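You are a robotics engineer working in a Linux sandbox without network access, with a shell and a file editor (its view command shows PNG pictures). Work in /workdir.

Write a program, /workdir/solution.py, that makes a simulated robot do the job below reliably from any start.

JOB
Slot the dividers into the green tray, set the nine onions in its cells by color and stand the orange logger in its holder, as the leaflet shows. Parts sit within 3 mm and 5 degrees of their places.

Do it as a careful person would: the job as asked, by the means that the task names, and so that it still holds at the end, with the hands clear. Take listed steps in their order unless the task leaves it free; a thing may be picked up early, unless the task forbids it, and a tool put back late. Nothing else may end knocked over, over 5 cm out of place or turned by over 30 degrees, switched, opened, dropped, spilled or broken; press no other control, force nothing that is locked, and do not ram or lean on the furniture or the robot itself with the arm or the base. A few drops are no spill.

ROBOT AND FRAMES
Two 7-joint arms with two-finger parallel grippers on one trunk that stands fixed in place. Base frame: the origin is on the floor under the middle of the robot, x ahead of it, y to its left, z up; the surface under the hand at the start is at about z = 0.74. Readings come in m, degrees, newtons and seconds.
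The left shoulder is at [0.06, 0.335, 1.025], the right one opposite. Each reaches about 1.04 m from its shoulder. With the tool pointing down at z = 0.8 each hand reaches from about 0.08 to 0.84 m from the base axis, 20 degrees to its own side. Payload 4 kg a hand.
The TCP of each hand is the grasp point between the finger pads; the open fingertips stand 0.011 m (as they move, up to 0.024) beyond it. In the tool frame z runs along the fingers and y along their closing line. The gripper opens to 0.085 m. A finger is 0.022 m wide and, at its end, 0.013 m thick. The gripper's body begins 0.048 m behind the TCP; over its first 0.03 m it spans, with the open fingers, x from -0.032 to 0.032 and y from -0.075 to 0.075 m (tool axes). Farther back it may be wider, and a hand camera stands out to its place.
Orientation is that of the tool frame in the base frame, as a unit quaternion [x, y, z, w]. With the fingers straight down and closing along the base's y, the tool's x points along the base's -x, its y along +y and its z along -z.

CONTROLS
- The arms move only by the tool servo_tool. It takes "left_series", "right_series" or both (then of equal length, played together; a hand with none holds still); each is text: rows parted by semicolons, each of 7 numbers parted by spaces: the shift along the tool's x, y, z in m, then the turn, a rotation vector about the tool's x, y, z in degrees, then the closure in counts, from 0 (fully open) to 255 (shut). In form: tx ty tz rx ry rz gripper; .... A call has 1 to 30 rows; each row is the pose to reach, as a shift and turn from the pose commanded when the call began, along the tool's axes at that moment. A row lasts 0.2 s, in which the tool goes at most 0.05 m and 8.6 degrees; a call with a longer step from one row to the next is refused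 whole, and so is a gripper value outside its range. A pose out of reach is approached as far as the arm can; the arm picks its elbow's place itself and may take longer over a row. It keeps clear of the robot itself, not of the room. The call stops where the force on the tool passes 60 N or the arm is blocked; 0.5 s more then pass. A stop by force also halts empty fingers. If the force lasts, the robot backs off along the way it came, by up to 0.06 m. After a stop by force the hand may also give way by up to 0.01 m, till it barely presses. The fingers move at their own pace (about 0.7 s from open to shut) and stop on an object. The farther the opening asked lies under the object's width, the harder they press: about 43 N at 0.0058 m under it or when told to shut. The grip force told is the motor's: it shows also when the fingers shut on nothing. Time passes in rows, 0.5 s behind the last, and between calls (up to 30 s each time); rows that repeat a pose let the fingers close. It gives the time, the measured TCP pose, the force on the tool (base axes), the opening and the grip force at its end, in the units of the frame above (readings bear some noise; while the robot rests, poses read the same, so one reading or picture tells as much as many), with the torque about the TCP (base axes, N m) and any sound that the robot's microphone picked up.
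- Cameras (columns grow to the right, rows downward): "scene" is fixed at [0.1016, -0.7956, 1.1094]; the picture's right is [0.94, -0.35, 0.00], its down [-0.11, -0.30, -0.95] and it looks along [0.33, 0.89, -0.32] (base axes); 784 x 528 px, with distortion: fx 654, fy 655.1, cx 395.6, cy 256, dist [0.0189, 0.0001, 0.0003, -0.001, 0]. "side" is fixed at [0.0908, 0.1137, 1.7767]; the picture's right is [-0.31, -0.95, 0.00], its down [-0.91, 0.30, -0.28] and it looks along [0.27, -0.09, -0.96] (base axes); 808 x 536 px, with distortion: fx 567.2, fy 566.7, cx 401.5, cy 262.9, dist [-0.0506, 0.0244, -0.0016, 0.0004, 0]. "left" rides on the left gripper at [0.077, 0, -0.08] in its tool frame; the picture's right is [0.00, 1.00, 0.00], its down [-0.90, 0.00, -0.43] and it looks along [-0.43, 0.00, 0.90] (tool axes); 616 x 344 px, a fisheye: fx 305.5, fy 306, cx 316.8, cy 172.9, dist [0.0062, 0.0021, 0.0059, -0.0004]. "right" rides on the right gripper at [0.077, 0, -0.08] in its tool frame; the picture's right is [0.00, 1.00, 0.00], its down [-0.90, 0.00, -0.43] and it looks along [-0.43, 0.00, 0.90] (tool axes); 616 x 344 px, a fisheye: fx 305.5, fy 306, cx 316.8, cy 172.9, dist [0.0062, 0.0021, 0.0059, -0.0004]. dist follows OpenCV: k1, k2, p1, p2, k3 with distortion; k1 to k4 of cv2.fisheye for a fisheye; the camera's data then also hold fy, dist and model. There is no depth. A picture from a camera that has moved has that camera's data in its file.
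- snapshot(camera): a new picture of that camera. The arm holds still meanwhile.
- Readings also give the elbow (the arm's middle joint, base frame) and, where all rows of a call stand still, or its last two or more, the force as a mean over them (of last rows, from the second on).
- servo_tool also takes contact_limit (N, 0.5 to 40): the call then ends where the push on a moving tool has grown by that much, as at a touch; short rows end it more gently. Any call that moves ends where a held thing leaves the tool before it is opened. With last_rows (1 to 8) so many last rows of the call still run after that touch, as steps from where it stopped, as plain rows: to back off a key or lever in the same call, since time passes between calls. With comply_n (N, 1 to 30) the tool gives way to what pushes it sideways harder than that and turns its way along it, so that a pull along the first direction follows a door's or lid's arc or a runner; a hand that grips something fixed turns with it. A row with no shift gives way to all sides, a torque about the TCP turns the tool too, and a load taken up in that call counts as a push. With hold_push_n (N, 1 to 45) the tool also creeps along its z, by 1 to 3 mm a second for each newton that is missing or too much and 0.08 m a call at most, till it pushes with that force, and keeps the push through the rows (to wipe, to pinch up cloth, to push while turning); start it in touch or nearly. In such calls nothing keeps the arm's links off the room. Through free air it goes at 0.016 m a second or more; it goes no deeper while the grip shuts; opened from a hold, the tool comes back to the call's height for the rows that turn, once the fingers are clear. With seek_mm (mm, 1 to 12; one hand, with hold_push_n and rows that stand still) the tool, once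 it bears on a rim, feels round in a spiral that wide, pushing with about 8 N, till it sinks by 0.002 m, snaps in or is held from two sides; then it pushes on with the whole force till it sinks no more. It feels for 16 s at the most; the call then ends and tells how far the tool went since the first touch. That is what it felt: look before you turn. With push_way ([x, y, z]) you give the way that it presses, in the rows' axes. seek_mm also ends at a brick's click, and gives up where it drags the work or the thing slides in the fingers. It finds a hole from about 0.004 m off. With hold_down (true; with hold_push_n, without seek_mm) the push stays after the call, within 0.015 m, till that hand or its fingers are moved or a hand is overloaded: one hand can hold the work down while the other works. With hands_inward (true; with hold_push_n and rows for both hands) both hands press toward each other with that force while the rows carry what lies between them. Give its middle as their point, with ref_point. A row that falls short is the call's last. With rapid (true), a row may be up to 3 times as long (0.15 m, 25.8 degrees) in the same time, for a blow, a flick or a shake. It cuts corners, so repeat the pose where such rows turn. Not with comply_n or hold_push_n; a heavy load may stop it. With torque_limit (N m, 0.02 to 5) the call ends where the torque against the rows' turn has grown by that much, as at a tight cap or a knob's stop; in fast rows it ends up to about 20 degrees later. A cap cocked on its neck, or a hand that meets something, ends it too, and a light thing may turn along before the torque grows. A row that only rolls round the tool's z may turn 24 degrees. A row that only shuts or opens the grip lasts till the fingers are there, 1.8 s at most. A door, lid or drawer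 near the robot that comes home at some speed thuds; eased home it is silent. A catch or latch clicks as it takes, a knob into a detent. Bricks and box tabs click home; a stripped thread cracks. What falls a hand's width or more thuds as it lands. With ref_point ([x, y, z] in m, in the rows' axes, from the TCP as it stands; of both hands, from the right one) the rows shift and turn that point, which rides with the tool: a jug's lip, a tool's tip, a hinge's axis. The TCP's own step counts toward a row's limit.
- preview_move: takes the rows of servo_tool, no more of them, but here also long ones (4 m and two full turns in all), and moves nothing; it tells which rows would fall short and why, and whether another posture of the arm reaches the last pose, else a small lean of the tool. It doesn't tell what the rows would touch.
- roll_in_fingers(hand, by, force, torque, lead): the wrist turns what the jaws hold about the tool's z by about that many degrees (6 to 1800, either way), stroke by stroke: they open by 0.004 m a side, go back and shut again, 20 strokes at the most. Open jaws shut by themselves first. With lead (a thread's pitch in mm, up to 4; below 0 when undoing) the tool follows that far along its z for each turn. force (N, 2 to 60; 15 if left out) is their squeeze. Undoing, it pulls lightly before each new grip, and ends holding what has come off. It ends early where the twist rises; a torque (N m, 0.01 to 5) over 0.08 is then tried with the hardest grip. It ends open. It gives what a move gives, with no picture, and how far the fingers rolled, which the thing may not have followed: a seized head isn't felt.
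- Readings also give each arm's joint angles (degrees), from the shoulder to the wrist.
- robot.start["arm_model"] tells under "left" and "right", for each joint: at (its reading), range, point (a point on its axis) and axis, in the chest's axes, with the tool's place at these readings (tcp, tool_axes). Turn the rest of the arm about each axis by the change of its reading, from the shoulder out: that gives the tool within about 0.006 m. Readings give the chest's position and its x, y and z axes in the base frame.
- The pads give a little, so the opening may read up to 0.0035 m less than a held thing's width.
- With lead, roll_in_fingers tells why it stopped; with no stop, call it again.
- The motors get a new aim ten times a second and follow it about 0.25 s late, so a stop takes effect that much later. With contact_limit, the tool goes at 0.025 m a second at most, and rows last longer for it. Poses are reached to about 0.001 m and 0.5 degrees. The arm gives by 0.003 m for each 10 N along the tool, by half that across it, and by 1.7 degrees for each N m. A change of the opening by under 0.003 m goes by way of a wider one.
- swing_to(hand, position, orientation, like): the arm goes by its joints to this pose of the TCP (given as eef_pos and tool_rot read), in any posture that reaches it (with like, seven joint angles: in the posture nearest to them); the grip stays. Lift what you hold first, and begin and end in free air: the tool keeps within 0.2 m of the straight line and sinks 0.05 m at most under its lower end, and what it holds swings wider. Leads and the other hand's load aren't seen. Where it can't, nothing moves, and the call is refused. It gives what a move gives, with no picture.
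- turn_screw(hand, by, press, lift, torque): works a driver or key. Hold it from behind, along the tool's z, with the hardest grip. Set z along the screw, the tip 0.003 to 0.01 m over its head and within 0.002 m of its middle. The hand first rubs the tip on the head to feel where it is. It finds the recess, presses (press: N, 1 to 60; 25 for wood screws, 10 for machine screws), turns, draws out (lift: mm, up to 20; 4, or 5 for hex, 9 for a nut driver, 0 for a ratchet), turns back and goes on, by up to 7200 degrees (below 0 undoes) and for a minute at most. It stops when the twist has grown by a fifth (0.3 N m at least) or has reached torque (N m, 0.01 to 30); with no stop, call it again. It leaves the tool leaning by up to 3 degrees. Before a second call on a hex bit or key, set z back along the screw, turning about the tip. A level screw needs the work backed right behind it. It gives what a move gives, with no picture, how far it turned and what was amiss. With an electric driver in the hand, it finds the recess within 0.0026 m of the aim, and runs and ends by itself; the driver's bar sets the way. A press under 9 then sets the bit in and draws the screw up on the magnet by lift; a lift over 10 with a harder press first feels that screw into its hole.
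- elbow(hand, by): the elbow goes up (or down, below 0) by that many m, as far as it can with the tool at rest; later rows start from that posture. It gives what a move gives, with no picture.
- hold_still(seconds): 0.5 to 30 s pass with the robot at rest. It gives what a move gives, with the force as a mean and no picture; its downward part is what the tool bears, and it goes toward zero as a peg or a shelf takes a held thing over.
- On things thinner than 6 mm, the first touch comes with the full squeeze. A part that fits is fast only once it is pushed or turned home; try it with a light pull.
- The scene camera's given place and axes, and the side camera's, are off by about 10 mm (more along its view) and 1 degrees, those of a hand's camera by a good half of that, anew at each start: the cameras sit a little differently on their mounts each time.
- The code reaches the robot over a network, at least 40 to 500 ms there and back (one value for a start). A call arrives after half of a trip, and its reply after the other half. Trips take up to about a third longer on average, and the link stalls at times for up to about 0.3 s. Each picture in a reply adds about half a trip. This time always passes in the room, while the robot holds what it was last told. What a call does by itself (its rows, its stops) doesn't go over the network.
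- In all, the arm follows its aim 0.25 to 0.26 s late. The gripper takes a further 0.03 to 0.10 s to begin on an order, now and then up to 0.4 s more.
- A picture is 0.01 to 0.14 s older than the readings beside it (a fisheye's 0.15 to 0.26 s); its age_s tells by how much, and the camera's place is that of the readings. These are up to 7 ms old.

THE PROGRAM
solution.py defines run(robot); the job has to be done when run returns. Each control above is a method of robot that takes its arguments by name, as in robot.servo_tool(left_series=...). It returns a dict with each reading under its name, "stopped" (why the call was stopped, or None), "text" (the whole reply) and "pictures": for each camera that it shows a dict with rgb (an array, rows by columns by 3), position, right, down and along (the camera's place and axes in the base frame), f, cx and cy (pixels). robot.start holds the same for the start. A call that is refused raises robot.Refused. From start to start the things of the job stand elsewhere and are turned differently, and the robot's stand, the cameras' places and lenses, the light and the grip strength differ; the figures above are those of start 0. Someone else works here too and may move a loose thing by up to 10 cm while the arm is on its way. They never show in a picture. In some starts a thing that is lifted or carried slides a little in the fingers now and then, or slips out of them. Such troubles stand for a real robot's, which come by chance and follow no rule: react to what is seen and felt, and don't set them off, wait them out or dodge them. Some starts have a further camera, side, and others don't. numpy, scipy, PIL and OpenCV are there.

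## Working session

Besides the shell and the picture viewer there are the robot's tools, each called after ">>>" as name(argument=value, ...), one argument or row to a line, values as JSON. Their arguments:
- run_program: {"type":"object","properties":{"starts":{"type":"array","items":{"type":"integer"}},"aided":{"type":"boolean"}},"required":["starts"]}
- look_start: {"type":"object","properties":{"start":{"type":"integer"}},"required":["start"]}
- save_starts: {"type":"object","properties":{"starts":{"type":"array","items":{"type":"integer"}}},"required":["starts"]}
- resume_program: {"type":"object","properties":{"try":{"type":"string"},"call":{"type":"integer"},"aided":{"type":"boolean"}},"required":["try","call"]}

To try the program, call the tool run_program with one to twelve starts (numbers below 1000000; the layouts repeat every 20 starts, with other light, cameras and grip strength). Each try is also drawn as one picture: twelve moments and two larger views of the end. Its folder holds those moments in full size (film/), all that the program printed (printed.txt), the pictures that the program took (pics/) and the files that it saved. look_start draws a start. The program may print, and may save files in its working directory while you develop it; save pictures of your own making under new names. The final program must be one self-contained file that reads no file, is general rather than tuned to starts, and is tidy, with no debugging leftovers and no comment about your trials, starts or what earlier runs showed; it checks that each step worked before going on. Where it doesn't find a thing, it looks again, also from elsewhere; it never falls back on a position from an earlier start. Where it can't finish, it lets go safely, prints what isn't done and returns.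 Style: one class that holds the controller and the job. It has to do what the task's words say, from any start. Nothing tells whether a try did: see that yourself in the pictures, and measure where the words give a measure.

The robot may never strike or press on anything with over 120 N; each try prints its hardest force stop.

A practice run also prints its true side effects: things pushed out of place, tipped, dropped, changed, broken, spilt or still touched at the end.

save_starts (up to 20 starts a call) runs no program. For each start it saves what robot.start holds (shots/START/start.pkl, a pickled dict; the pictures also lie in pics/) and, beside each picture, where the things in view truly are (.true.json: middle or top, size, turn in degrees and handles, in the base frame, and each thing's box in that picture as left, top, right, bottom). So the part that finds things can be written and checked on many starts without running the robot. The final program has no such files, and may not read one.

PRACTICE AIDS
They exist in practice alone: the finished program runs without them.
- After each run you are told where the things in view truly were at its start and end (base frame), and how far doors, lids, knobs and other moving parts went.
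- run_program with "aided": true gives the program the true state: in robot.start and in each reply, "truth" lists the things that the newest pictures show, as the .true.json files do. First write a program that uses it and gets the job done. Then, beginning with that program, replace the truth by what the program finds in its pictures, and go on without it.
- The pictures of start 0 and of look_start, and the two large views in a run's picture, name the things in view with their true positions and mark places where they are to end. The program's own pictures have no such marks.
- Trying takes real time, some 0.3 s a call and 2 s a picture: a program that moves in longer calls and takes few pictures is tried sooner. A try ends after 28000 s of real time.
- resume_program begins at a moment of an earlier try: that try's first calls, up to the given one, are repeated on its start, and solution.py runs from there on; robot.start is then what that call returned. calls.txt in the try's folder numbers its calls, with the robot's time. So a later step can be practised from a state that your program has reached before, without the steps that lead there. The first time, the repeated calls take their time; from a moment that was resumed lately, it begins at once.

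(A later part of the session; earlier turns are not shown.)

```bash
cd /workdir/dev; cat src/e_job.py | head -480
```

```text
    # Gripping

    def room(self, points, skip=None):
        """How far these points are from the tray, the rack, the leaflet's foot and every known thing but skip."""
        spots = points[..., :2]
        leaflet = nested(self.leaflet, [0, LEAFLET_DEPTH / 2, 0])
        shapes = [(distance(spots, thing.spot) - thing.reach, thing.top) for thing in self.things if thing is not skip]
        shapes += [(box_gap(self.tray, TRAY_HALF, spots), RIM),
                   (box_gap(nested(self.tray, LABEL), LABEL_HALF, spots), RIM),
                   (distance(spots, placed(self.tray, CUP)) - CUP_RADIUS, RIM),
                   (box_gap(self.rack, RACK_HALF, spots), RACK_TOP),
                   (box_gap(leaflet, [LEAFLET_HALF_WIDTH, LEAFLET_DEPTH / 2], spots), RIM)]
        return np.min([np.maximum(gap, points[..., 2] - top) for gap, top in shapes], 0)

    def cell_of(self, thing):
        """The middle of the cell that the thing is in, or None."""
        if box_gap(self.tray, TRAY_HALF, thing.spot) > 0:
            return None
        return placed(self.tray, CELL_PITCH * np.clip(np.round(relative(self.tray, thing.spot) / CELL_PITCH), -1, 1))

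    def slack(self, thing):
        """How much wider than the thing the fingers open; a cell leaves them little room."""
        return 0.018 if self.cell_of(thing) is None else 0.005

    def stances(self, thing, choices=None):
        """For each (hand, pitch) that reaches it, the best pose in which to grip the thing or to let go of it."""
        cell, half = self.cell_of(thing), thing.radius + self.slack(thing) / 2
        fingers = raised(grid([-0.011, 0, 0.011], [-half - 0.013, -half, half, half + 0.013]), fingertip(2 * half))
        outline, margin = np.concatenate([fingers.reshape(-1, 3), HAND_CORNERS]), 0.008
        if cell is not None:
            choices = [(self.tray[2] + DIAGONALS, 0)]
        elif thing.lying is not None and not choices:
            choices = [([thing.lying, thing.lying + 180], pitch) for pitch in PITCHES]
            choices.append(([thing.lying + 180], RIGHTING_PITCH))
            margin -= HALF_OPEN_GAIN
        stances = {}
        for yaws, pitch in choices or [(YAWS, pitch) for pitch in PITCHES]:
            axes = tool_axes(yaws, pitch)
            poses = np.c_[thing.grip - thing.beyond * axes[..., 2], yaws, np.full(len(yaws), pitch)]
            if cell is None:
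                room = self.room(poses[:, None, :3] + outline @ axes.transpose(0, 2, 1), thing).min(1)
                crowding = 400 * np.maximum(0.012 - room, 0) + 1500 * np.maximum(-room, 0)
            else:
                poses[:, :2] = cell
                crowding = 2000 * abs(axes[:, :2, 1] @ (thing.spot - cell))
            for hand in HANDS:
                cost = self.strain(hand, poses, margin) + crowding + (hand != self.active)
                if np.isfinite(cost.min()):
                    stances[hand, pitch] = SimpleNamespace(cost=cost.min(), hand=hand, pose=poses[cost.argmin()],
                                                           thing=thing)
        return stances

    def grasp(self, hand, pose, name, point, width, slack, balls=()):
        """Grips a thing of this width, noting where its point lies in the hand."""
        self.set_gap(hand, width + slack)
        self.travel(hand, at_height(pose, max(CARRY, pose[2] + 0.04)))
        self.glide(hand, at_height(pose, pose[2] + 0.04))
        if not self.feel(hand, pose, 5, 0.004):
            raise RuntimeError('the fingers met something above the %s' % name)
        position, axes = self.measured(hand)
        self.set_gap(hand, 0)
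        if not max(width - 0.006, width / 2) < self.gap(hand) < width + 0.003:
            raise RuntimeError('the fingers missed the %s' % name)
        self.held[hand] = SimpleNamespace(name=name, width=width, slack=slack, least_gap=self.gap(hand) / 2,
                                          origin=pose, offset=(point - position) @ axes * [1, 0, 1],
                                          pitch=pose_of(position, axes)[4], balls=np.reshape(balls, (-1, 4)))

    def lift(self, hand):
        self.glide(hand, at_height(self.pose[hand], self.pose[hand][2] + 0.03), 0.01)
        self.rise(hand)

    def holding_at(self, hand, point, yaw, tilt=0.0):
        """The tool pose that brings the held thing's point there."""
        held = self.held[hand]
        return np.r_[point - tool_axes(yaw, held.pitch + tilt) @ held.offset, yaw, held.pitch + tilt]

    def lower(self, hand, pose):
        """Lowers the held thing. Returns True if it has touched down with the hand at the pose."""
        self.travel(hand, at_height(pose, CARRY))
        high, near, low = (self.near_turn(hand, at_height(pose, pose[2] + lift)) for lift in (0.06, 0.03, -0.012))
        self.glide(hand, high)
        self.follow(hand, np.concatenate([steps(high, near, 0.004), steps(near, low, 0.002)]), contact_limit=3.5)
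        return bool(self.state['stopped']) and self.pose[hand][2] < pose[2] + 0.008

    def release(self, hand, slack):
        """Opens by the slack and lifts the hand straight up."""
        width, self.held[hand] = self.held[hand].width, None
        self.set_gap(hand, width + slack)
        self.glide(hand, at_height(self.pose[hand], self.pose[hand][2] + 0.035), 0.01)

    def put_back(self, hand):
        """Returns the held thing and sways it between the loosened fingers, so that it settles where it was."""
        held = self.held[hand]
        self.lower(hand, held.origin)
        self.set_gap(hand, held.width + 0.004)
        for aside in (0, 0.004, -0.004, 0):
            self.feel(hand, held.origin + np.r_[turned([0, aside], held.origin[3]), 0, 0, 0], 3)
        self.release(hand, held.slack)

    def let_go(self):
        """Puts back whatever the hands hold and lifts them clear."""
        for hand in HANDS:
            if self.held[hand]:
                self.put_back(hand)
            elif self.grip[hand] == counts(0):
                self.set_gap(hand, self.gap(hand) + 0.008)
            self.rise(hand)

    # Dividers

    def find_divider(self, hand, colour):
        """The place of a divider of this colour in the rack, with its yaw as the hand should take it."""
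        top = RACK_FLOOR + DIVIDER_HEIGHT - 0.002
        self.set_gap(hand, 0.085)
        for height in (LOOK, LOOK + 0.03, OVERLOOK):
            before = self.rack + self.handier(hand, self.rack)
            view = self.look(hand, before, before[2], 0.1, height)
            self.rack = self.search(search_rack, 'rack', [view], before)
            if distance(before, self.rack) > 0.012 or abs(wrap(before[2] - self.rack[2], 180)) > 8:
                self.rack_slot = None
            if distance(before, self.rack) > 0.03:
                continue
            slots = [nested(self.rack + self.handier(hand, self.rack), [0, y, 0]) for y in RACK_SLOTS]
            shares = [max(share(view, colour, raised(placed(slot, patch(0, y, 0.045, 0)), top))
                          for y in np.arange(-0.006, 0.0061, 0.001)) for slot in slots]
            for index in np.argsort(-np.round(shares, 1), kind='stable'):
                if shares[index] > 0.3:
                    view = self.look(hand, slots[index], slots[index][2], DIVIDER_LENGTH[colour] / 2 + 0.005)
                    place = measure_divider(view, slots[index], colour)
                    if place is not None:
                        return place
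        raise RuntimeError('no %s divider was found in the rack' % colour)

    def nearest_slot(self, place):
        """The place itself if it is in a slot of the rack, going by the slot last used; else the nearest that is."""
        if self.rack_slot is None:
            return place
        along, across = relative(self.rack_slot, place[:2])
        slot = nested(self.rack_slot, [along, across - wrap(across, RACK_PITCH), 0])
        slot[2] = place[2] + wrap(slot[2] - place[2], 180)
        return place if distance(placed(place, RACK_COMBS), placed(slot, RACK_COMBS)).max() < 0.003 else slot

    def grasp_divider(self, hand, colour, place, floor):
        """Grips an upright divider by its middle. If it has to be put back, it goes to the rack's slot last used."""
        def grips(spot, level):
            return np.array([np.r_[np.r_[spot[:2], level + 0.010] - fingertip(0) * tool_axes(spot[2], pitch)[:, 2],
                                   spot[2], pitch] for pitch in (0, 8, 15)])

        poses, origins = grips(place, floor), grips(self.rack_slot, RACK_FLOOR)
        cost = self.strain(hand, poses) + self.strain(hand, origins)
        if np.isinf(cost.min()):
            raise RuntimeError('the %s divider is out of reach' % colour)
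        self.grasp(hand, poses[cost.argmin()], colour + ' divider', np.r_[place[:2], floor], DIVIDER_THICKNESS, 0.016,
                   divider_ends(colour))
        self.held[hand].origin = origins[cost.argmin()]

    def take_divider(self, hand, colour):
        """Picks a divider from the rack. One that rests askew on a comb is first put back straight."""
        for _ in range(2):
            self.let_go()
            place = self.find_divider(hand, colour)
            self.rack_slot, self.astray = self.nearest_slot(place), True
            self.grasp_divider(hand, colour, place, RACK_FLOOR)
            self.lift(hand)
            if self.rack_slot is place:
                return

    def find_fallen_divider(self, hand, colour):
        """The divider last taken, if it doesn't stand in the rack but lies somewhere from there to the tray."""
        slot, half = self.rack_slot, DIVIDER_LENGTH[colour] / 2
        self.set_gap(hand, 0.085)
        if measure_divider(self.look(hand, slot, slot[2], half + 0.005), slot, colour) is not None:
            return None
        for part, turn in ((0, 0), (0.4, 0), (0.8, 0), (-0.4, 0), (0.2, 60), (0.6, -60)):
            spot = slot[:2] + part * (self.tray - slot)[:2]
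            view = self.look(hand, spot, self.facing(hand, spot) + turn, 0.12, OVERLOOK)
            guess, score = search_fallen_divider(view, colour)
            if score > 1.2:
                guess[3] += self.handier(hand, guess[[0, 1, 3]])[2]
                views = [self.look(hand, guess, guess[3], ahead, height)
                         for ahead, height in ((half + 0.01, LOOK), (half - 0.01, OVERLOOK))]
                fallen = fit_fallen_divider(views, guess, colour)
                if fallen:
                    return fallen
        return None

    def drag_clear(self, hand, face):
        """Draws a lying divider aside with the fingertips, to where they will have more room beside it."""
        def freedom(way):
            spot = face[:3] + 0.035 * way[:3]
            return min(self.room(spot), 0) - 0.1 * abs(relative(self.rack_slot, spot[:2])[1])

        way = max((np.r_[turned([0, side], face[3]), 0, 0, 0] for side in (-1, 1)), key=freedom)
        self.rise(hand)
        self.set_gap(hand, 0)
        touch = np.r_[face[:2], face[2] + fingertip(0), face[3], 0] + 0.004 * way
        self.travel(hand, at_height(touch, CARRY))
        self.glide(hand, at_height(touch, touch[2] + 0.04))
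        self.feel(hand, at_height(touch, touch[2] - 0.01), 2)
        self.feel(hand, at_height(self.pose[hand], self.pose[hand][2] - 0.001), 10)
        self.feel(hand, self.pose[hand] + 0.018 * way, 10)
        self.rise(hand)

    def turn_upright(self, hand, colour, top):
        """The other hand takes the flat divider by its end and rolls it upright, and this hand grips it anew."""
        other, yaw = HANDS[hand == 'left'], -90 * SIDE[hand]
        middle, across = TURNING_POINT * [1, SIDE[hand], 1], raised(heading(yaw), 0)
        self.set_gap(other, 0.06)
        self.travel(other, np.r_[middle + DIVIDER_LENGTH[colour] / 2 * across, yaw, -90])
        self.active = hand
        try:
            self.travel(hand, self.holding_at(hand, middle - 0.07 * across, yaw, -self.held[hand].pitch))
            arrived = self.feel(hand, self.holding_at(hand, middle, yaw, -self.held[hand].pitch), 5, 0.004)
            self.set_gap(other, 0)
            if not arrived or self.gap(other) < DIVIDER_HEIGHT / 2:
                raise RuntimeError('the %s hand did not get hold of the divider' % other)
            self.release(hand, 0.02)
            self.roll(other, -90 * top)
            self.grasp_divider(hand, colour, np.r_[middle[:2], yaw], middle[2] - DIVIDER_HEIGHT / 2)
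        finally:
            self.set_gap(other, 0.06)
            self.roll(other, 0, 0.09)
            self.active = other

    def retrieve_divider(self, hand, colour):
        """Stands the divider last taken in the rack again if it has fallen over."""
        for _ in range(TRIES):
            fallen = self.find_fallen_divider(hand, colour)
            if fallen is None:
                return
            face = fallen.pose
            fingers = tool_axes(*face[3:])[:, 2]
            tips = face[:3] + min(0.006, face[2] - TABLE - 0.0005 - 0.011 * abs(np.radians(face[4]))) * fingers
            try:
                self.grasp(hand, np.r_[tips - fingertip(DIVIDER_HEIGHT) * fingers, face[3:]], colour + ' divider',
                           face[:3] + DIVIDER_THICKNESS / 2 * fingers, DIVIDER_HEIGHT, 0.01, divider_ends(colour))
            except RuntimeError:
                self.let_go()
                self.drag_clear(hand, face)
                continue
            self.lift(hand)
            self.turn_upright(hand, colour, fallen.top)
            self.put_back(hand)
        raise RuntimeError('the fallen %s divider could not be stood up' % colour)

    def slot_in(self, hand, slot, half):
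        """Sets the divider's near end against the wall, swings the far end in and pushes it home."""
        def pose(shift, height, tilt):
            middle = np.r_[placed(slot, [shift - half + half * np.cos(np.radians(tilt)), 0]),
                           height + half * np.sin(np.radians(tilt))]
            return self.near_turn(hand, self.holding_at(hand, middle, slot[2], tilt))

        corners = [pose(0.0025, RIM + 0.005, 3), pose(0.0025, RIM - 0.006, 3), pose(-0.0025, RIM - 0.006, 3),
                   pose(-0.0025, RIM - 0.006, 0), pose(-0.0015, RIM - 0.014, 0)]
        rows = np.concatenate([steps(a, b, 0.0015, 0.4) for a, b in zip(corners, corners[1:])])
        self.glide(hand, pose(0.0025, RIM + 0.025, 3))
        if not (self.feel(hand, corners[0], 6, 0.004) and self.follow(hand, rows, contact_limit=6)):
            return False
        home = pose(-0.0015, FLOOR, 0)
        self.feel(hand, at_height(home, home[2] - 0.003), 6)
        return self.pose[hand][2] < home[2] + 0.008

    def insert_divider(self, hand, colour, local):
        half = DIVIDER_LENGTH[colour] / 2
        for nudge in NUDGES:
            local = local + self.handier(hand, nested(self.tray, local))
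            self.find_tray(hand, local[2], local[:2], half)
            if self.slot_in(hand, nested(nested(self.tray, local), np.r_[nudge, 0]), half):
                self.release(hand, 0.012)
                return
        raise RuntimeError('the %s divider would not go into its slot' % colour)

    def press_divider(self, hand, slot):
        """Presses both ends of a divider down. Returns how far it feels from being home; infinite if it isn't there."""
        self.set_gap(hand, 0)
        misses = []
        for end in (-0.075, 0.075):
            home = np.r_[placed(slot, [end, 0]), RIM + fingertip(0), slot[2], 0]
            self.travel(hand, at_height(home, CARRY))
            untouched = self.feel(hand, at_height(home, home[2] - 0.008), 10, 0.003)
            misses.append(np.inf if untouched else abs(self.pose[hand][2] - home[2]))
            self.rise(hand)
        return max(misses)

    def inspect_slot(self, hand, colour, local):
        """How far the divider is from being home in its slot; infinite if it isn't there."""
        across = np.add(local, [0, 0, 90])
        across += self.handier(hand, nested(self.tray, across))
        self.set_gap(hand, 0.085)
        self.find_tray(hand, across[2])
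        place = nested(self.tray, across)
        return divider_miss(self.look(hand, place, place[2], 0.12), nested(self.tray, local), colour)

    def fill_slot(self, colour, local):
        """Slots a divider in. If it doesn't look home it is pressed, and if it doesn't feel so, taken out again."""
        hand = hand_for(self.rack + self.tray)
        if self.astray and self.rack_slot is not None:
            self.retrieve_divider(hand, colour)
        miss = self.inspect_slot(hand, colour, local)
        if np.isinf(miss):
            self.take_divider(hand, colour)
            self.insert_divider(hand, colour, local)
            miss = self.inspect_slot(hand, colour, local)
        if miss > DIVIDER_TOLERANCE:
            slot = nested(self.tray, local + self.handier(hand, nested(self.tray, local)))
            miss = self.press_divider(hand, slot)
            if FELT_TOLERANCE < miss < np.inf and self.rack_slot is not None:
                self.grasp_divider(hand, colour, slot, FLOOR)
                self.put_back(hand)
            if miss > FELT_TOLERANCE:
                raise RuntimeError('a %s divider is not home in its slot' % colour)
        self.astray = False

    # Onions and logger

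    def seat(self, name, local):
        """The thing as it is to end."""
        return thing_at(name, placed(self.tray, local), FLOOR)

    def occupant(self, seat):
        return next((thing for thing in self.things if distance(thing.spot, seat.spot) < 0.025), None)

    def loose(self, name, views=()):
        """The things of this name that are in none of its seats, as known after these views, or None."""
        for view in views:
            self.note(view)
        seated = [self.occupant(self.seat(*seat)) for seat in SEATS if seat[0] == name]
        return [thing for thing in self.things
                if thing.name == name and not any(thing is other for other in seated)] or None

    def find_loose(self, name):
        return self.search(lambda views: self.loose(name, views), name, [], self.pose[self.active])

    def direct_moves(self, picks, places):
        """The ways to go from one of these stances to one of those without changing the grip."""
        return [SimpleNamespace(cost=picks[key].cost + places[key].cost, pick=picks[key], place=places[key])
                for key in picks if key in places]

    def choose(self, name, local):
        """The thing for this seat, such that it and the later seats of its kind are filled most easily."""
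        things = self.find_loose(name)
        seats = [self.seat(*seat) for seat in SEATS[SEATS.index((name, local)):] if seat[0] == name]
        picks, places = ([self.stances(thing) for thing in group] for group in (things, seats))
        costs = [[min([move.cost for move in self.direct_moves(pick, place)] + [STOPOVER_COST if pick else 100])
                  for place in places] for pick in picks]
        orders = itertools.permutations(range(len(things)), min(len(things), len(seats)))
        return things[min(orders, key=lambda order: sum(costs[i][k] for k, i in enumerate(order)))[0]]

    def righting(self, hand, pitch, spot):
        """The stance in which to leave a fallen logger at the spot: stood up, or else laid so that it can be."""
        sideways = self.facing(hand, spot) + np.array([-80, 80])
        if pitch == RIGHTING_PITCH:
            target, pitch, yaws = thing_at('logger', spot, TABLE), pitch - 90, sideways[[heading(sideways)[0].argmax()]]
            extra = 300 * max(0.55 - distance(spot, self.shoulder[hand]), 0)
        else:
            target, yaws, extra = thing_at('logger', spot, TABLE, lying=sideways[0]), sideways, 120
        stance = self.stances(target, [(yaws, pitch)]).get((hand, pitch))
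        if stance:
            stance.cost += extra
        return stance

    def stopovers(self, thing, picks, places):
        """The moves to free spots on the table from which the thing can go on to one of the places."""
        for spot, room in zip(self.spare, self.room(raised(self.spare, TABLE)) - thing.reach):
            if room < 0.016:
                continue
            stops = self.stances(thing_at(thing.name, spot, TABLE, thing.radius))
            onward = min((move.cost for move in self.direct_moves(stops, places)), default=100)
            extra = STOPOVER_COST + 50 * max(0.046 - room, 0)
            for key, pick in picks.items():
                stop = stops.get(key) if thing.lying is None else self.righting(*key, spot)
                if stop:
                    yield SimpleNamespace(cost=pick.cost + stop.cost + onward + extra, pick=pick, place=stop)

    def plan(self, thing, seat, hands=HANDS):
        """The next move for the thing: to the seat if one grip will do, else to a free spot on the table."""
        picks = {key: pick for key, pick in self.stances(thing).items() if pick.hand in hands}
        places = self.stances(seat)
        moves = self.direct_moves(picks, places) if thing.level == TABLE and thing.lying is None else []
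        if all(move.cost > STOPOVER_COST for move in moves):
            moves += self.stopovers(thing, picks, places)
        if not moves:
            raise RuntimeError('the %s is out of reach' % thing.name)
        return cheapest(moves)

    def take(self, guess, seat):
        """Looks closely at a thing and picks it up. Returns the move begun, or None if the thing isn't there."""
        self.forget(guess.spot)
        pick = self.plan(guess, seat).pick
        self.set_gap(pick.hand, 0.085)
        for ahead, height in ((0.05, CARRY), (0.0, LOOK), (0.06, OVERLOOK)):
            self.note(self.look(pick.hand, guess.spot, pick.pose[3], ahead, height))
            thing = self.occupant(guess)
            if thing:
                break
        if thing is None or thing.name != guess.name:
            return None
        move = self.plan(thing, seat, [pick.hand])
        self.grasp(pick.hand, move.pick.pose, thing.name, thing.grip, 2 * thing.radius, self.slack(thing))
        self.lift(pick.hand)
        return move

    def set_down(self, move, target, yaw):
        """Lowers the held thing to where the target is and lets go. Returns False if something was in the way."""
        hand, tilt = move.pick.hand, move.place.pose[4] - move.pick.pose[4]
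        if not self.lower(hand, self.holding_at(hand, target.grip, yaw, tilt)):
            return False
        self.forget(move.pick.thing.spot)
        self.things.append(target)
        self.release(hand, self.slack(target))
        return True

    def bring(self, name, local):
        """Clears the seat and sets a thing of this name in it."""
        for _ in range(10):
            seat = self.seat(name, local)
            move = self.take(self.occupant(seat) or self.choose(name, local), seat)
            if move is None:
                continue
            hand, target, yaw = move.pick.hand, move.place.thing, move.place.pose[3]
            if target is not seat:
                spare, self.spare = self.spare, self.spare[distance(self.spare, target.spot) > 0.06]
                if not self.set_down(move, target, yaw):
                    raise RuntimeError('the %s could not be set down on the table' % target.name)
                self.spare = spare
                continue
            turn = yaw - self.tray[2]
            for nudge in NUDGES:
                self.find_tray(hand, turn)
                if self.set_down(move, self.seat(name, local + nudge), self.tray[2] + turn):
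                    return
            raise RuntimeError('the %s would not go into its place' % name)
        raise RuntimeError('no %s could be brought to its place' % name)

    def inspect_seat(self, name, local, tolerance):
        """Whether a thing of this name sits in the seat, within the tolerance."""
        stances = self.stances(self.seat(name, local))
        if not stances:
            raise RuntimeError('the place of the %s is out of reach' % name)
        stance = cheapest(stances.values())
        expected = self.occupant(self.seat(name, local))
        for ahead in (0.03, 0.07, -0.01) if expected else (0.03,):
            view = self.find_tray(stance.hand, stance.pose[3] - self.tray[2], local, ahead)
            seat = self.seat(name, local)
            self.forget(seat.spot)
            self.note(view)
            thing = self.occupant(seat)
            if thing:
                return thing.name == name and distance(thing.spot, seat.spot) < tolerance
        return False

    def fill_seat(self, name, local, onion_tolerance):
        tolerance = LOGGER_TOLERANCE if name == 'logger' else onion_tolerance
        if not self.inspect_seat(name, local, tolerance):
            self.bring(name, local)
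            if not self.inspect_seat(name, local, tolerance):
                raise RuntimeError('the %s is off its place' % name)

    # The job

    def spots_on_table(self):
        """Spots that lie amid the things on the table, and so are on it too."""
        corners = grid([-1, 1], [-1, 1]).reshape(-1, 2)
        known = np.concatenate([[thing.spot for thing in self.things], placed(self.tray, corners * TRAY_HALF),
                                placed(self.rack, corners * RACK_HALF),
                                placed(self.leaflet, corners * [LEAFLET_HALF_WIDTH, 0])])
        spots = grid(*(np.arange(low, high, 0.03) for low, high in zip(known.min(0), known.max(0)))).reshape(-1, 2)
        return spots[(raised(spots, 1) @ ConvexHull(known).equations.T).max(1) < -0.01]

    def find_things(self, views):
        """Surveys the table, sets up both cameras and notes where everything is."""
        for x in (0.47, 0.53, 0.40):
            views = views + self.survey('right', x) + self.survey('left', x)
            self.leaflet = search_leaflet(views)
            if self.leaflet is not None:
                break
        else:
            raise RuntimeError('the leaflet was not found')
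        self.tray = self.search(search_tray, 'tray', views, TABLE_MIDDLE)
        closer = self.calibrate('right') + self.calibrate('left')
```

```bash
cd /workdir/dev; sed -n 480,530p src/e_job.py; cat src/d_robot.py
```

```text
        closer = self.calibrate('right') + self.calibrate('left')
        for view in views + closer:
            aim(view, self.mount[view.hand])
        self.leaflet = fit_leaflet(views, self.leaflet)
        for view in views:
            hide_leaflet(view, self.leaflet)
        self.rack = self.search(search_rack, 'rack', views, self.tray)
        for view in views + closer:
            self.note(view)
        self.find_loose('logger')
        self.spare = self.spots_on_table()

    def persist(self, step, *arguments):
        """Tries a step afresh till it goes through. Returns None then, or else its last fault."""
        for _ in range(TRIES):
            try:
                self.let_go()
                return step(*arguments)
            except (RuntimeError, ValueError, self.robot.Refused) as error:
                fault = error
                print('A step failed: %s.' % fault)
        return fault

    def run(self):
        fault = self.persist(self.find_things, [self.view(hand, self.state['pictures'][hand]) for hand in HANDS])
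        for slot in SLOTS:
            fault = fault or self.persist(self.fill_slot, *slot)
        if fault:
            print('Not done: the dividers are not all in, and the onions and the logger are not set; %s.' % fault)
        else:
            for tolerance in ONION_TOLERANCES:
                faults = [self.persist(self.fill_seat, *seat, tolerance) for seat in SEATS]
            for (name, (x, y)), fault in zip(SEATS, faults):
                if fault:
                    print('Not done: the %s at %.0f, %.0f mm in the tray; %s.' % (name, 1000 * x, 1000 * y, fault))
        fault = self.persist(self.park)
        if fault:
            print('Not done: the hands are not clear; %s.' % fault)


def run(robot):
    Job(robot).run()

class Job:
    """The controller and the job. A step that fails raises RuntimeError and is tried afresh."""

    def __init__(self, robot):
        self.robot = robot
        self.state = robot.start
        self.shoulder, self.roll_sign, self.mount, self.cast = {}, {}, {}, {}
        self.pose, self.command, self.doubt = {}, {}, {}
        self.grip = dict.fromkeys(HANDS, 0)
        self.held = dict.fromkeys(HANDS)
        self.active, self.astray = 'left', False
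        self.tray = self.rack = self.rack_slot = self.leaflet = None
        self.things, self.spare = [], []
        for hand in HANDS:
            model, picture = robot.start['arm_model'][hand], robot.start['pictures'][hand]
            self.shoulder[hand] = np.add(robot.start['chest position'], model['point'][1])
            self.roll_sign[hand] = np.sign(model['axis'][6][2])
            frame = np.c_[picture['right'], picture['down'], picture['along']]
            self.mount[hand] = np.r_[(picture['position'] - self.measured(hand)[0]) @ frame, 0, 0, 0]
            self.cast[hand] = np.percentile(picture['rgb'], 75, (0, 1))
            self.resync(hand)

    # Moving

    def measured(self, hand):
        return np.array(self.state[hand + '_eef_pos']), Rotation.from_quat(self.state[hand + '_tool_rot']).as_matrix()

    def gap(self, hand):
        return self.state[hand + '_finger_gap']

    def arm(self, hand, poses):
        """From the shoulder to the wrist, for these poses."""
        fingers = tool_axes(poses[..., 3], poses[..., 4])[..., 2]
        return poses[..., :3] - WRIST * fingers - self.shoulder[hand]

    def facing(self, hand, spot):
        """The yaw that leaves the wrist in the middle of its roll above this spot."""
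        return bearing(spot[:2] - self.shoulder[hand][:2]) + 180

    def handier(self, hand, place):
        """The half turn, or none, that makes the place's yaw the easier one for the wrist."""
        return np.array([0, 0, 180 * (abs(wrap(place[2] - self.facing(hand, place))) > 90)])

    def resync(self, hand, doubt=1.0):
        """Takes the measured pose as the commanded one, after a call that ended early."""
        self.command[hand] = self.measured(hand)
        self.pose[hand] = pose_of(*self.command[hand])
        self.doubt[hand] = doubt

    def follow(self, hand, poses, **options):
        """Plays the poses as rows. Returns False if a touch or the arm's reach ended them early."""
        poses = np.concatenate([poses, poses[-1:]])
        for part in np.array_split(poses, np.ceil(len(poses) / (30 if options else 21))):
            origin, axes = self.command[hand]
            turns = axes.T @ tool_axes(part[:, 3], part[:, 4])
            rows = np.c_[(part[:, :3] - origin) @ axes, Rotation.from_matrix(turns).as_rotvec(degrees=True)]
            series = '; '.join(' '.join('%.6f' % value for value in row) + ' %d' % self.grip[hand] for row in rows)
            self.state = self.robot.servo_tool(**{hand + '_series': series}, **options)
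            position, measured = self.measured(hand)
            goal, goal_axes = part[-1, :3], tool_axes(*part[-1, 3:])
            twist = Rotation.from_matrix(goal_axes.T @ measured).as_rotvec()
            if self.state['stopped'] or np.linalg.norm(position - goal) > 0.008 or np.linalg.norm(twist) > 0.05:
                self.resync(hand, 0.1 if self.state['stopped'] else 1.0)
                self.check_hold(hand)
                return False
            loaded = np.linalg.norm(self.state[hand + '_wrist_force']) > 2.5
            gain = 0 if loaded else self.doubt[hand] / (self.doubt[hand] + 1)
            self.doubt[hand] = self.doubt[hand] * (1 - gain) + 0.02
            self.command[hand] = (goal + gain * (position - goal),
                                  goal_axes @ Rotation.from_rotvec(gain * twist).as_matrix())
            self.pose[hand] = part[-1]
        self.check_hold(hand)
        return True

    def check_hold(self, hand):
        if self.held[hand] and self.gap(hand) < self.held[hand].least_gap:
            lost, self.held[hand] = self.held[hand], None
            raise RuntimeError('the %s slipped out of the fingers' % lost.name)

    def near_turn(self, hand, pose):
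        """The same pose, with its yaw counted from the hand's present one."""
        return np.r_[pose[:3], self.pose[hand][3] + wrap(pose[3] - self.pose[hand][3]), pose[4]]

    def glide(self, hand, pose, shift=0.025):
        """A short straight move through free air."""
        if not self.follow(hand, paced(np.array([self.pose[hand], self.near_turn(hand, pose)]), shift)):
            raise RuntimeError('the %s arm could not finish a move' % hand)

    def feel(self, hand, pose, limit, shift=0.002):
        """A slow straight move that ends at a touch. Returns True if there was none."""
        return self.follow(hand, steps(self.pose[hand], self.near_turn(hand, pose), shift, 1.0), contact_limit=limit)

    def rise(self, hand, height=CARRY):
        if self.pose[hand][2] < height - 0.002:
            self.glide(hand, at_height(self.pose[hand], height), 0.02)

    def set_gap(self, hand, gap):
        self.grip[hand] = counts(gap)
        self.state = self.robot.servo_tool(**{hand + '_series': '; '.join(['0 0 0 0 0 0 %d' % self.grip[hand]] * 2)})

    def roll(self, hand, angle, back=0.0):
        """Draws a level hand back and rolls it about its fingers to this angle from having the camera on top."""
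        axes = self.measured(hand)[1]
        turn = angle - bearing([axes[2, 0], -axes[2, 1]])
        rows = [(-back * min(k / 3, 1), turn * max(k - 3, 0) / 8, self.grip[hand]) for k in range(1, 12)]
        self.state = self.robot.servo_tool(**{hand + '_series': '; '.join('0 0 %.6f 0 0 %.6f %d' % r for r in rows)})
        self.resync(hand)

    def leaflet_gap(self, hand, poses):
        """How far the hand and what it holds stay from the leaflet and the space behind it, for each pose."""
        if self.leaflet is None:
            return np.ones(len(poses))
        balls = np.concatenate([HAND_BALLS, self.held[hand].balls]) if self.held[hand] else HAND_BALLS
        centres = poses[:, None, :3] + balls[:, :3] @ tool_axes(poses[:, 3], poses[:, 4]).transpose(0, 2, 1)
        x, y = np.moveaxis(relative(self.leaflet, centres[..., :2]), -1, 0)
        before = (centres[..., 2] - TABLE) * np.sin(LEAFLET_LEAN) - y * np.cos(LEAFLET_LEAN)
        outside = np.max([before, abs(x) - LEAFLET_HALF_WIDTH, centres[..., 2] - LEAFLET_TOP], 0)
        return (outside - balls[:, 3]).min(1)

    def route(self, hand, goal):
        """A path to the goal that keeps off the shoulder, the leaflet and the ends of the wrist's roll."""
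        start, goal = self.pose[hand].copy(), np.array(goal, float)
        ends = [bearing(self.arm(hand, upright(pose))) for pose in (start, goal)]
        roll = self.roll_sign[hand] * self.state[hand + '_joint angles'][6]
        roll += wrap(start[3] - ends[0] - 180 - roll)
        goal[3] = start[3] + ends[1] - ends[0] + wrap(goal[3] - ends[1] - 180) - roll
        least = min(0.33, *(np.linalg.norm(self.arm(hand, pose)[:2]) for pose in (start, goal)))
        back = np.r_[turned([0, -1], -90 if self.leaflet is None else self.leaflet[2]), 0, 0, 0]
        paths = []
        for pull in np.arange(0, 0.26, 0.05):
            corners = [start, upright(start), upright(start) + pull * back,
                       upright(goal) + pull * back, upright(goal), goal]
            path = np.concatenate([[start]] + [steps(a, b, 0.01, 3) for a, b in zip(corners, corners[1:])])
            arm = self.arm(hand, path)[:, :2]
            path[:, :2] += unit(arm) * np.maximum(least - np.linalg.norm(arm, axis=1), 0)[:, None]
            gaps = self.leaflet_gap(hand, path)
            if gaps.min() >= min(0.02, gaps[0], max(gaps[-1], 0.002)) - 0.002:
                return path
            paths.append((gaps.min(), path))
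        gap, path = max(paths, key=lambda option: option[0])
        if gap < 0:
            raise RuntimeError('the leaflet is in the way')
        return path

    def raise_elbow(self, hand, tolerance=45):
        """Brings the elbow back above the arm if it has swung out by more than the tolerance."""
        arm = unit(self.arm(hand, self.pose[hand]))
        elbow, up = (unit(v - v @ arm * arm) for v in (self.state[hand + '_elbow'] - self.shoulder[hand], UP))
        if elbow @ up < np.cos(np.radians(tolerance)):
            self.state = self.robot.elbow(hand=hand, by=0.25)
            self.resync(hand)

    def travel(self, hand, goal):
        """A move above the things on the table, with the other arm parked first."""
        if hand != self.active:
            self.park()
            self.active = hand
        self.rise(hand)
        for _ in range(3):
            arrived = self.follow(hand, paced(self.route(hand, goal), 0.03 if self.held[hand] else ROW_SHIFT))
            self.raise_elbow(hand, 45 if arrived else 5)
            if arrived:
                return
        raise RuntimeError('the %s arm could not get to its place' % hand)

    def park(self):
        hand, outward = self.active, 38 * SIDE[self.active]
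        self.travel(hand, np.r_[self.shoulder[hand][:2] + 0.37 * heading(outward), 0.96, 180 + outward, 0])

    def strain(self, hand, poses, margin=0.008):
        """A cost for working in each pose and above it: infinite out of reach or at the leaflet."""
        above = poses.copy()
        above[:, 2] = np.maximum(poses[:, 2], CARRY)
        arm = self.arm(hand, poses)
        near, far = np.linalg.norm(arm[:, :2], axis=1), np.linalg.norm(self.arm(hand, above), axis=1)
        roll = abs(wrap(poses[:, 3] - bearing(arm.T) - 180))
        room = np.minimum(self.leaflet_gap(hand, poses), self.leaflet_gap(hand, above))
        cost = ((roll / 100) ** 4 + (poses[:, 4] / 8) ** 2 + 60 * np.maximum(0.30 - near, 0)
                + 40 * np.maximum(far - 0.68, 0) + 100 * np.maximum(0.04 - room, 0))
        return np.where((near > 0.26) & (far < 0.722) & (roll < 140) & (room > margin), cost, np.inf)

    # Looking

    def view(self, hand, picture=None):
        picture = picture or self.robot.snapshot(camera=hand)['pictures'][hand]
        view = make_view(picture, *self.measured(hand), self.gap(hand), self.mount[hand], self.cast[hand])
        view.hand = hand
        return view

    def look(self, hand, spot, yaw=None, ahead=0.06, height=LOOK):
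        """A view in which the spot lies this far ahead of the point under the camera, as nearly as can be."""
        yaws = self.facing(hand, spot) + np.arange(-120, 121, 15) if yaw is None else np.array([yaw])
        shifts = grid(np.arange(-0.3, 0.301, 0.01), np.arange(-0.3, 0.301, 0.01)).reshape(-1, 2)
        shifts = shifts[np.argsort(np.linalg.norm(shifts, axis=1))]
        for tried in (shifts[:1], shifts[::3]):
            poses = np.array([np.r_[spot[:2] + heading(angle) * (CAMERA_BEHIND - ahead) + shift, height, angle, 0]
                              for angle in yaws for shift in tried])
            cost = self.strain(hand, poses) + 200 * np.tile(np.linalg.norm(tried, axis=1), len(yaws))
            cost[np.linalg.norm(self.arm(hand, poses)[:, :2], axis=1) < 0.28 + 0.6 * (height - LOOK)] = np.inf
            if np.isfinite(cost.min()):
                self.travel(hand, poses[cost.argmin()])
                view = self.view(hand)
                hide_leaflet(view, self.leaflet)
                return view
        raise RuntimeError('there is no place to look from')

    def survey(self, hand, x):
        """Views of this arm's half of the table, from high places this far ahead."""
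        side, views = SIDE[hand], []
        turn = 1 if self.roll_sign[hand] * self.state[hand + '_joint angles'][6] < 0 else -1
        for y, yaw in ((0.07 if turn == side else 0.19, 90), (0.33, 90), (0.22, 170)):
            self.travel(hand, np.array([x, side * y, HIGH, turn * yaw, 0]))
            views.append(self.view(hand))
        return views

    def search(self, find, name, views, near):
        """What find gives for these views or, failing that, for a view from above near or any other spot."""
        spots = sorted(SEARCH_SPOTS, key=lambda spot: (hand_for(spot) != hand_for(near), distance(spot, near)))
        sweep = ([self.look(hand_for(spot), spot, height=OVERLOOK)] for spot in [near] + spots)
        for views in itertools.chain([views], sweep):
            found = find(views)
            if found is not None:
                return found
        raise RuntimeError('the %s was not found' % name)

    def calibrate(self, hand):
        """Finds the camera's true mount from views of the tray in several directions, and returns those."""
        for _ in range(3):
            facing = self.facing(hand, self.tray)
            turns = ((90, 0.05, LOOK), (0, -0.05, OVERLOOK), (0, 0.06, LOOK), (-90, -0.05, LOOK))
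            views = [self.look(hand, self.tray[:2] + turned([0, aside], facing + turn), facing + turn, 0.075, height)
                     for turn, aside, height in turns]
            fit = fit_tray(views, self.tray, self.mount[hand])
            if fit:
                self.tray, self.mount[hand] = fit
                return views
            self.tray = self.search(search_tray, 'tray', views[-2:], self.tray)
        raise RuntimeError('the %s camera could not be set up on the tray' % hand)

    def find_tray(self, hand, turn, spot=(0, 0), ahead=0.0):
        """Measures the tray in a view of a spot within it, best its middle, and returns the view."""
        local = np.r_[spot, turn]
        for attempt in range(4):
            before = self.tray
            place = nested(before, local)
            view = self.look(hand, place, place[2], ahead + 0.005 * attempt, LOOK + 0.015 * attempt)
            self.tray = self.search(lambda views: locate_tray(views, before), 'tray', [view], before)
            self.things = [thing if thing.level == TABLE else
                           thing_at(thing.name, placed(self.tray, relative(before, thing.spot)), FLOOR, thing.radius)
                           for thing in self.things]
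            if distance(nested(self.tray, local), place) < 0.012 and distance(self.pose[hand], view.tcp) < 0.005:
                return view
        raise RuntimeError('the tray could not be measured')

    def level(self, spots):
        """The height of the ground at these spots."""
        inside = (box_gap(self.tray, TRAY_HALF, spots) < 0) | (distance(spots, placed(self.tray, CUP)) < CUP_RADIUS)
        return np.where(inside, FLOOR, TABLE)

    def note(self, view):
        """Brings the list of the onions and the logger up to date with a view."""
        loggers = find_upright_loggers(view, self.level) or find_fallen_loggers(view, self.level)
        found = [thing for thing in find_onions(view, self.level) + loggers
                 if abs(thing.spot[1]) < WORK_HALF_WIDTH and box_gap(self.rack, RACK_HALF, thing.spot) > 0]

        def gone(thing):
            in_sight = (distance(thing.spot, view.eye) < 0.7 * (view.eye[2] - TABLE) and thing.level == TABLE
                        and sample(view.usable, ball_rim(view, thing.grip, 0.03, 16)[0]).min() > 0.99)
            return in_sight or any(distance(thing.spot, new.spot) < 0.03 for new in found)

        self.things = found + [thing for thing in self.things if not gone(thing)]

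    def forget(self, spot):
        self.things = [thing for thing in self.things if distance(thing.spot, spot) > 0.025]
```

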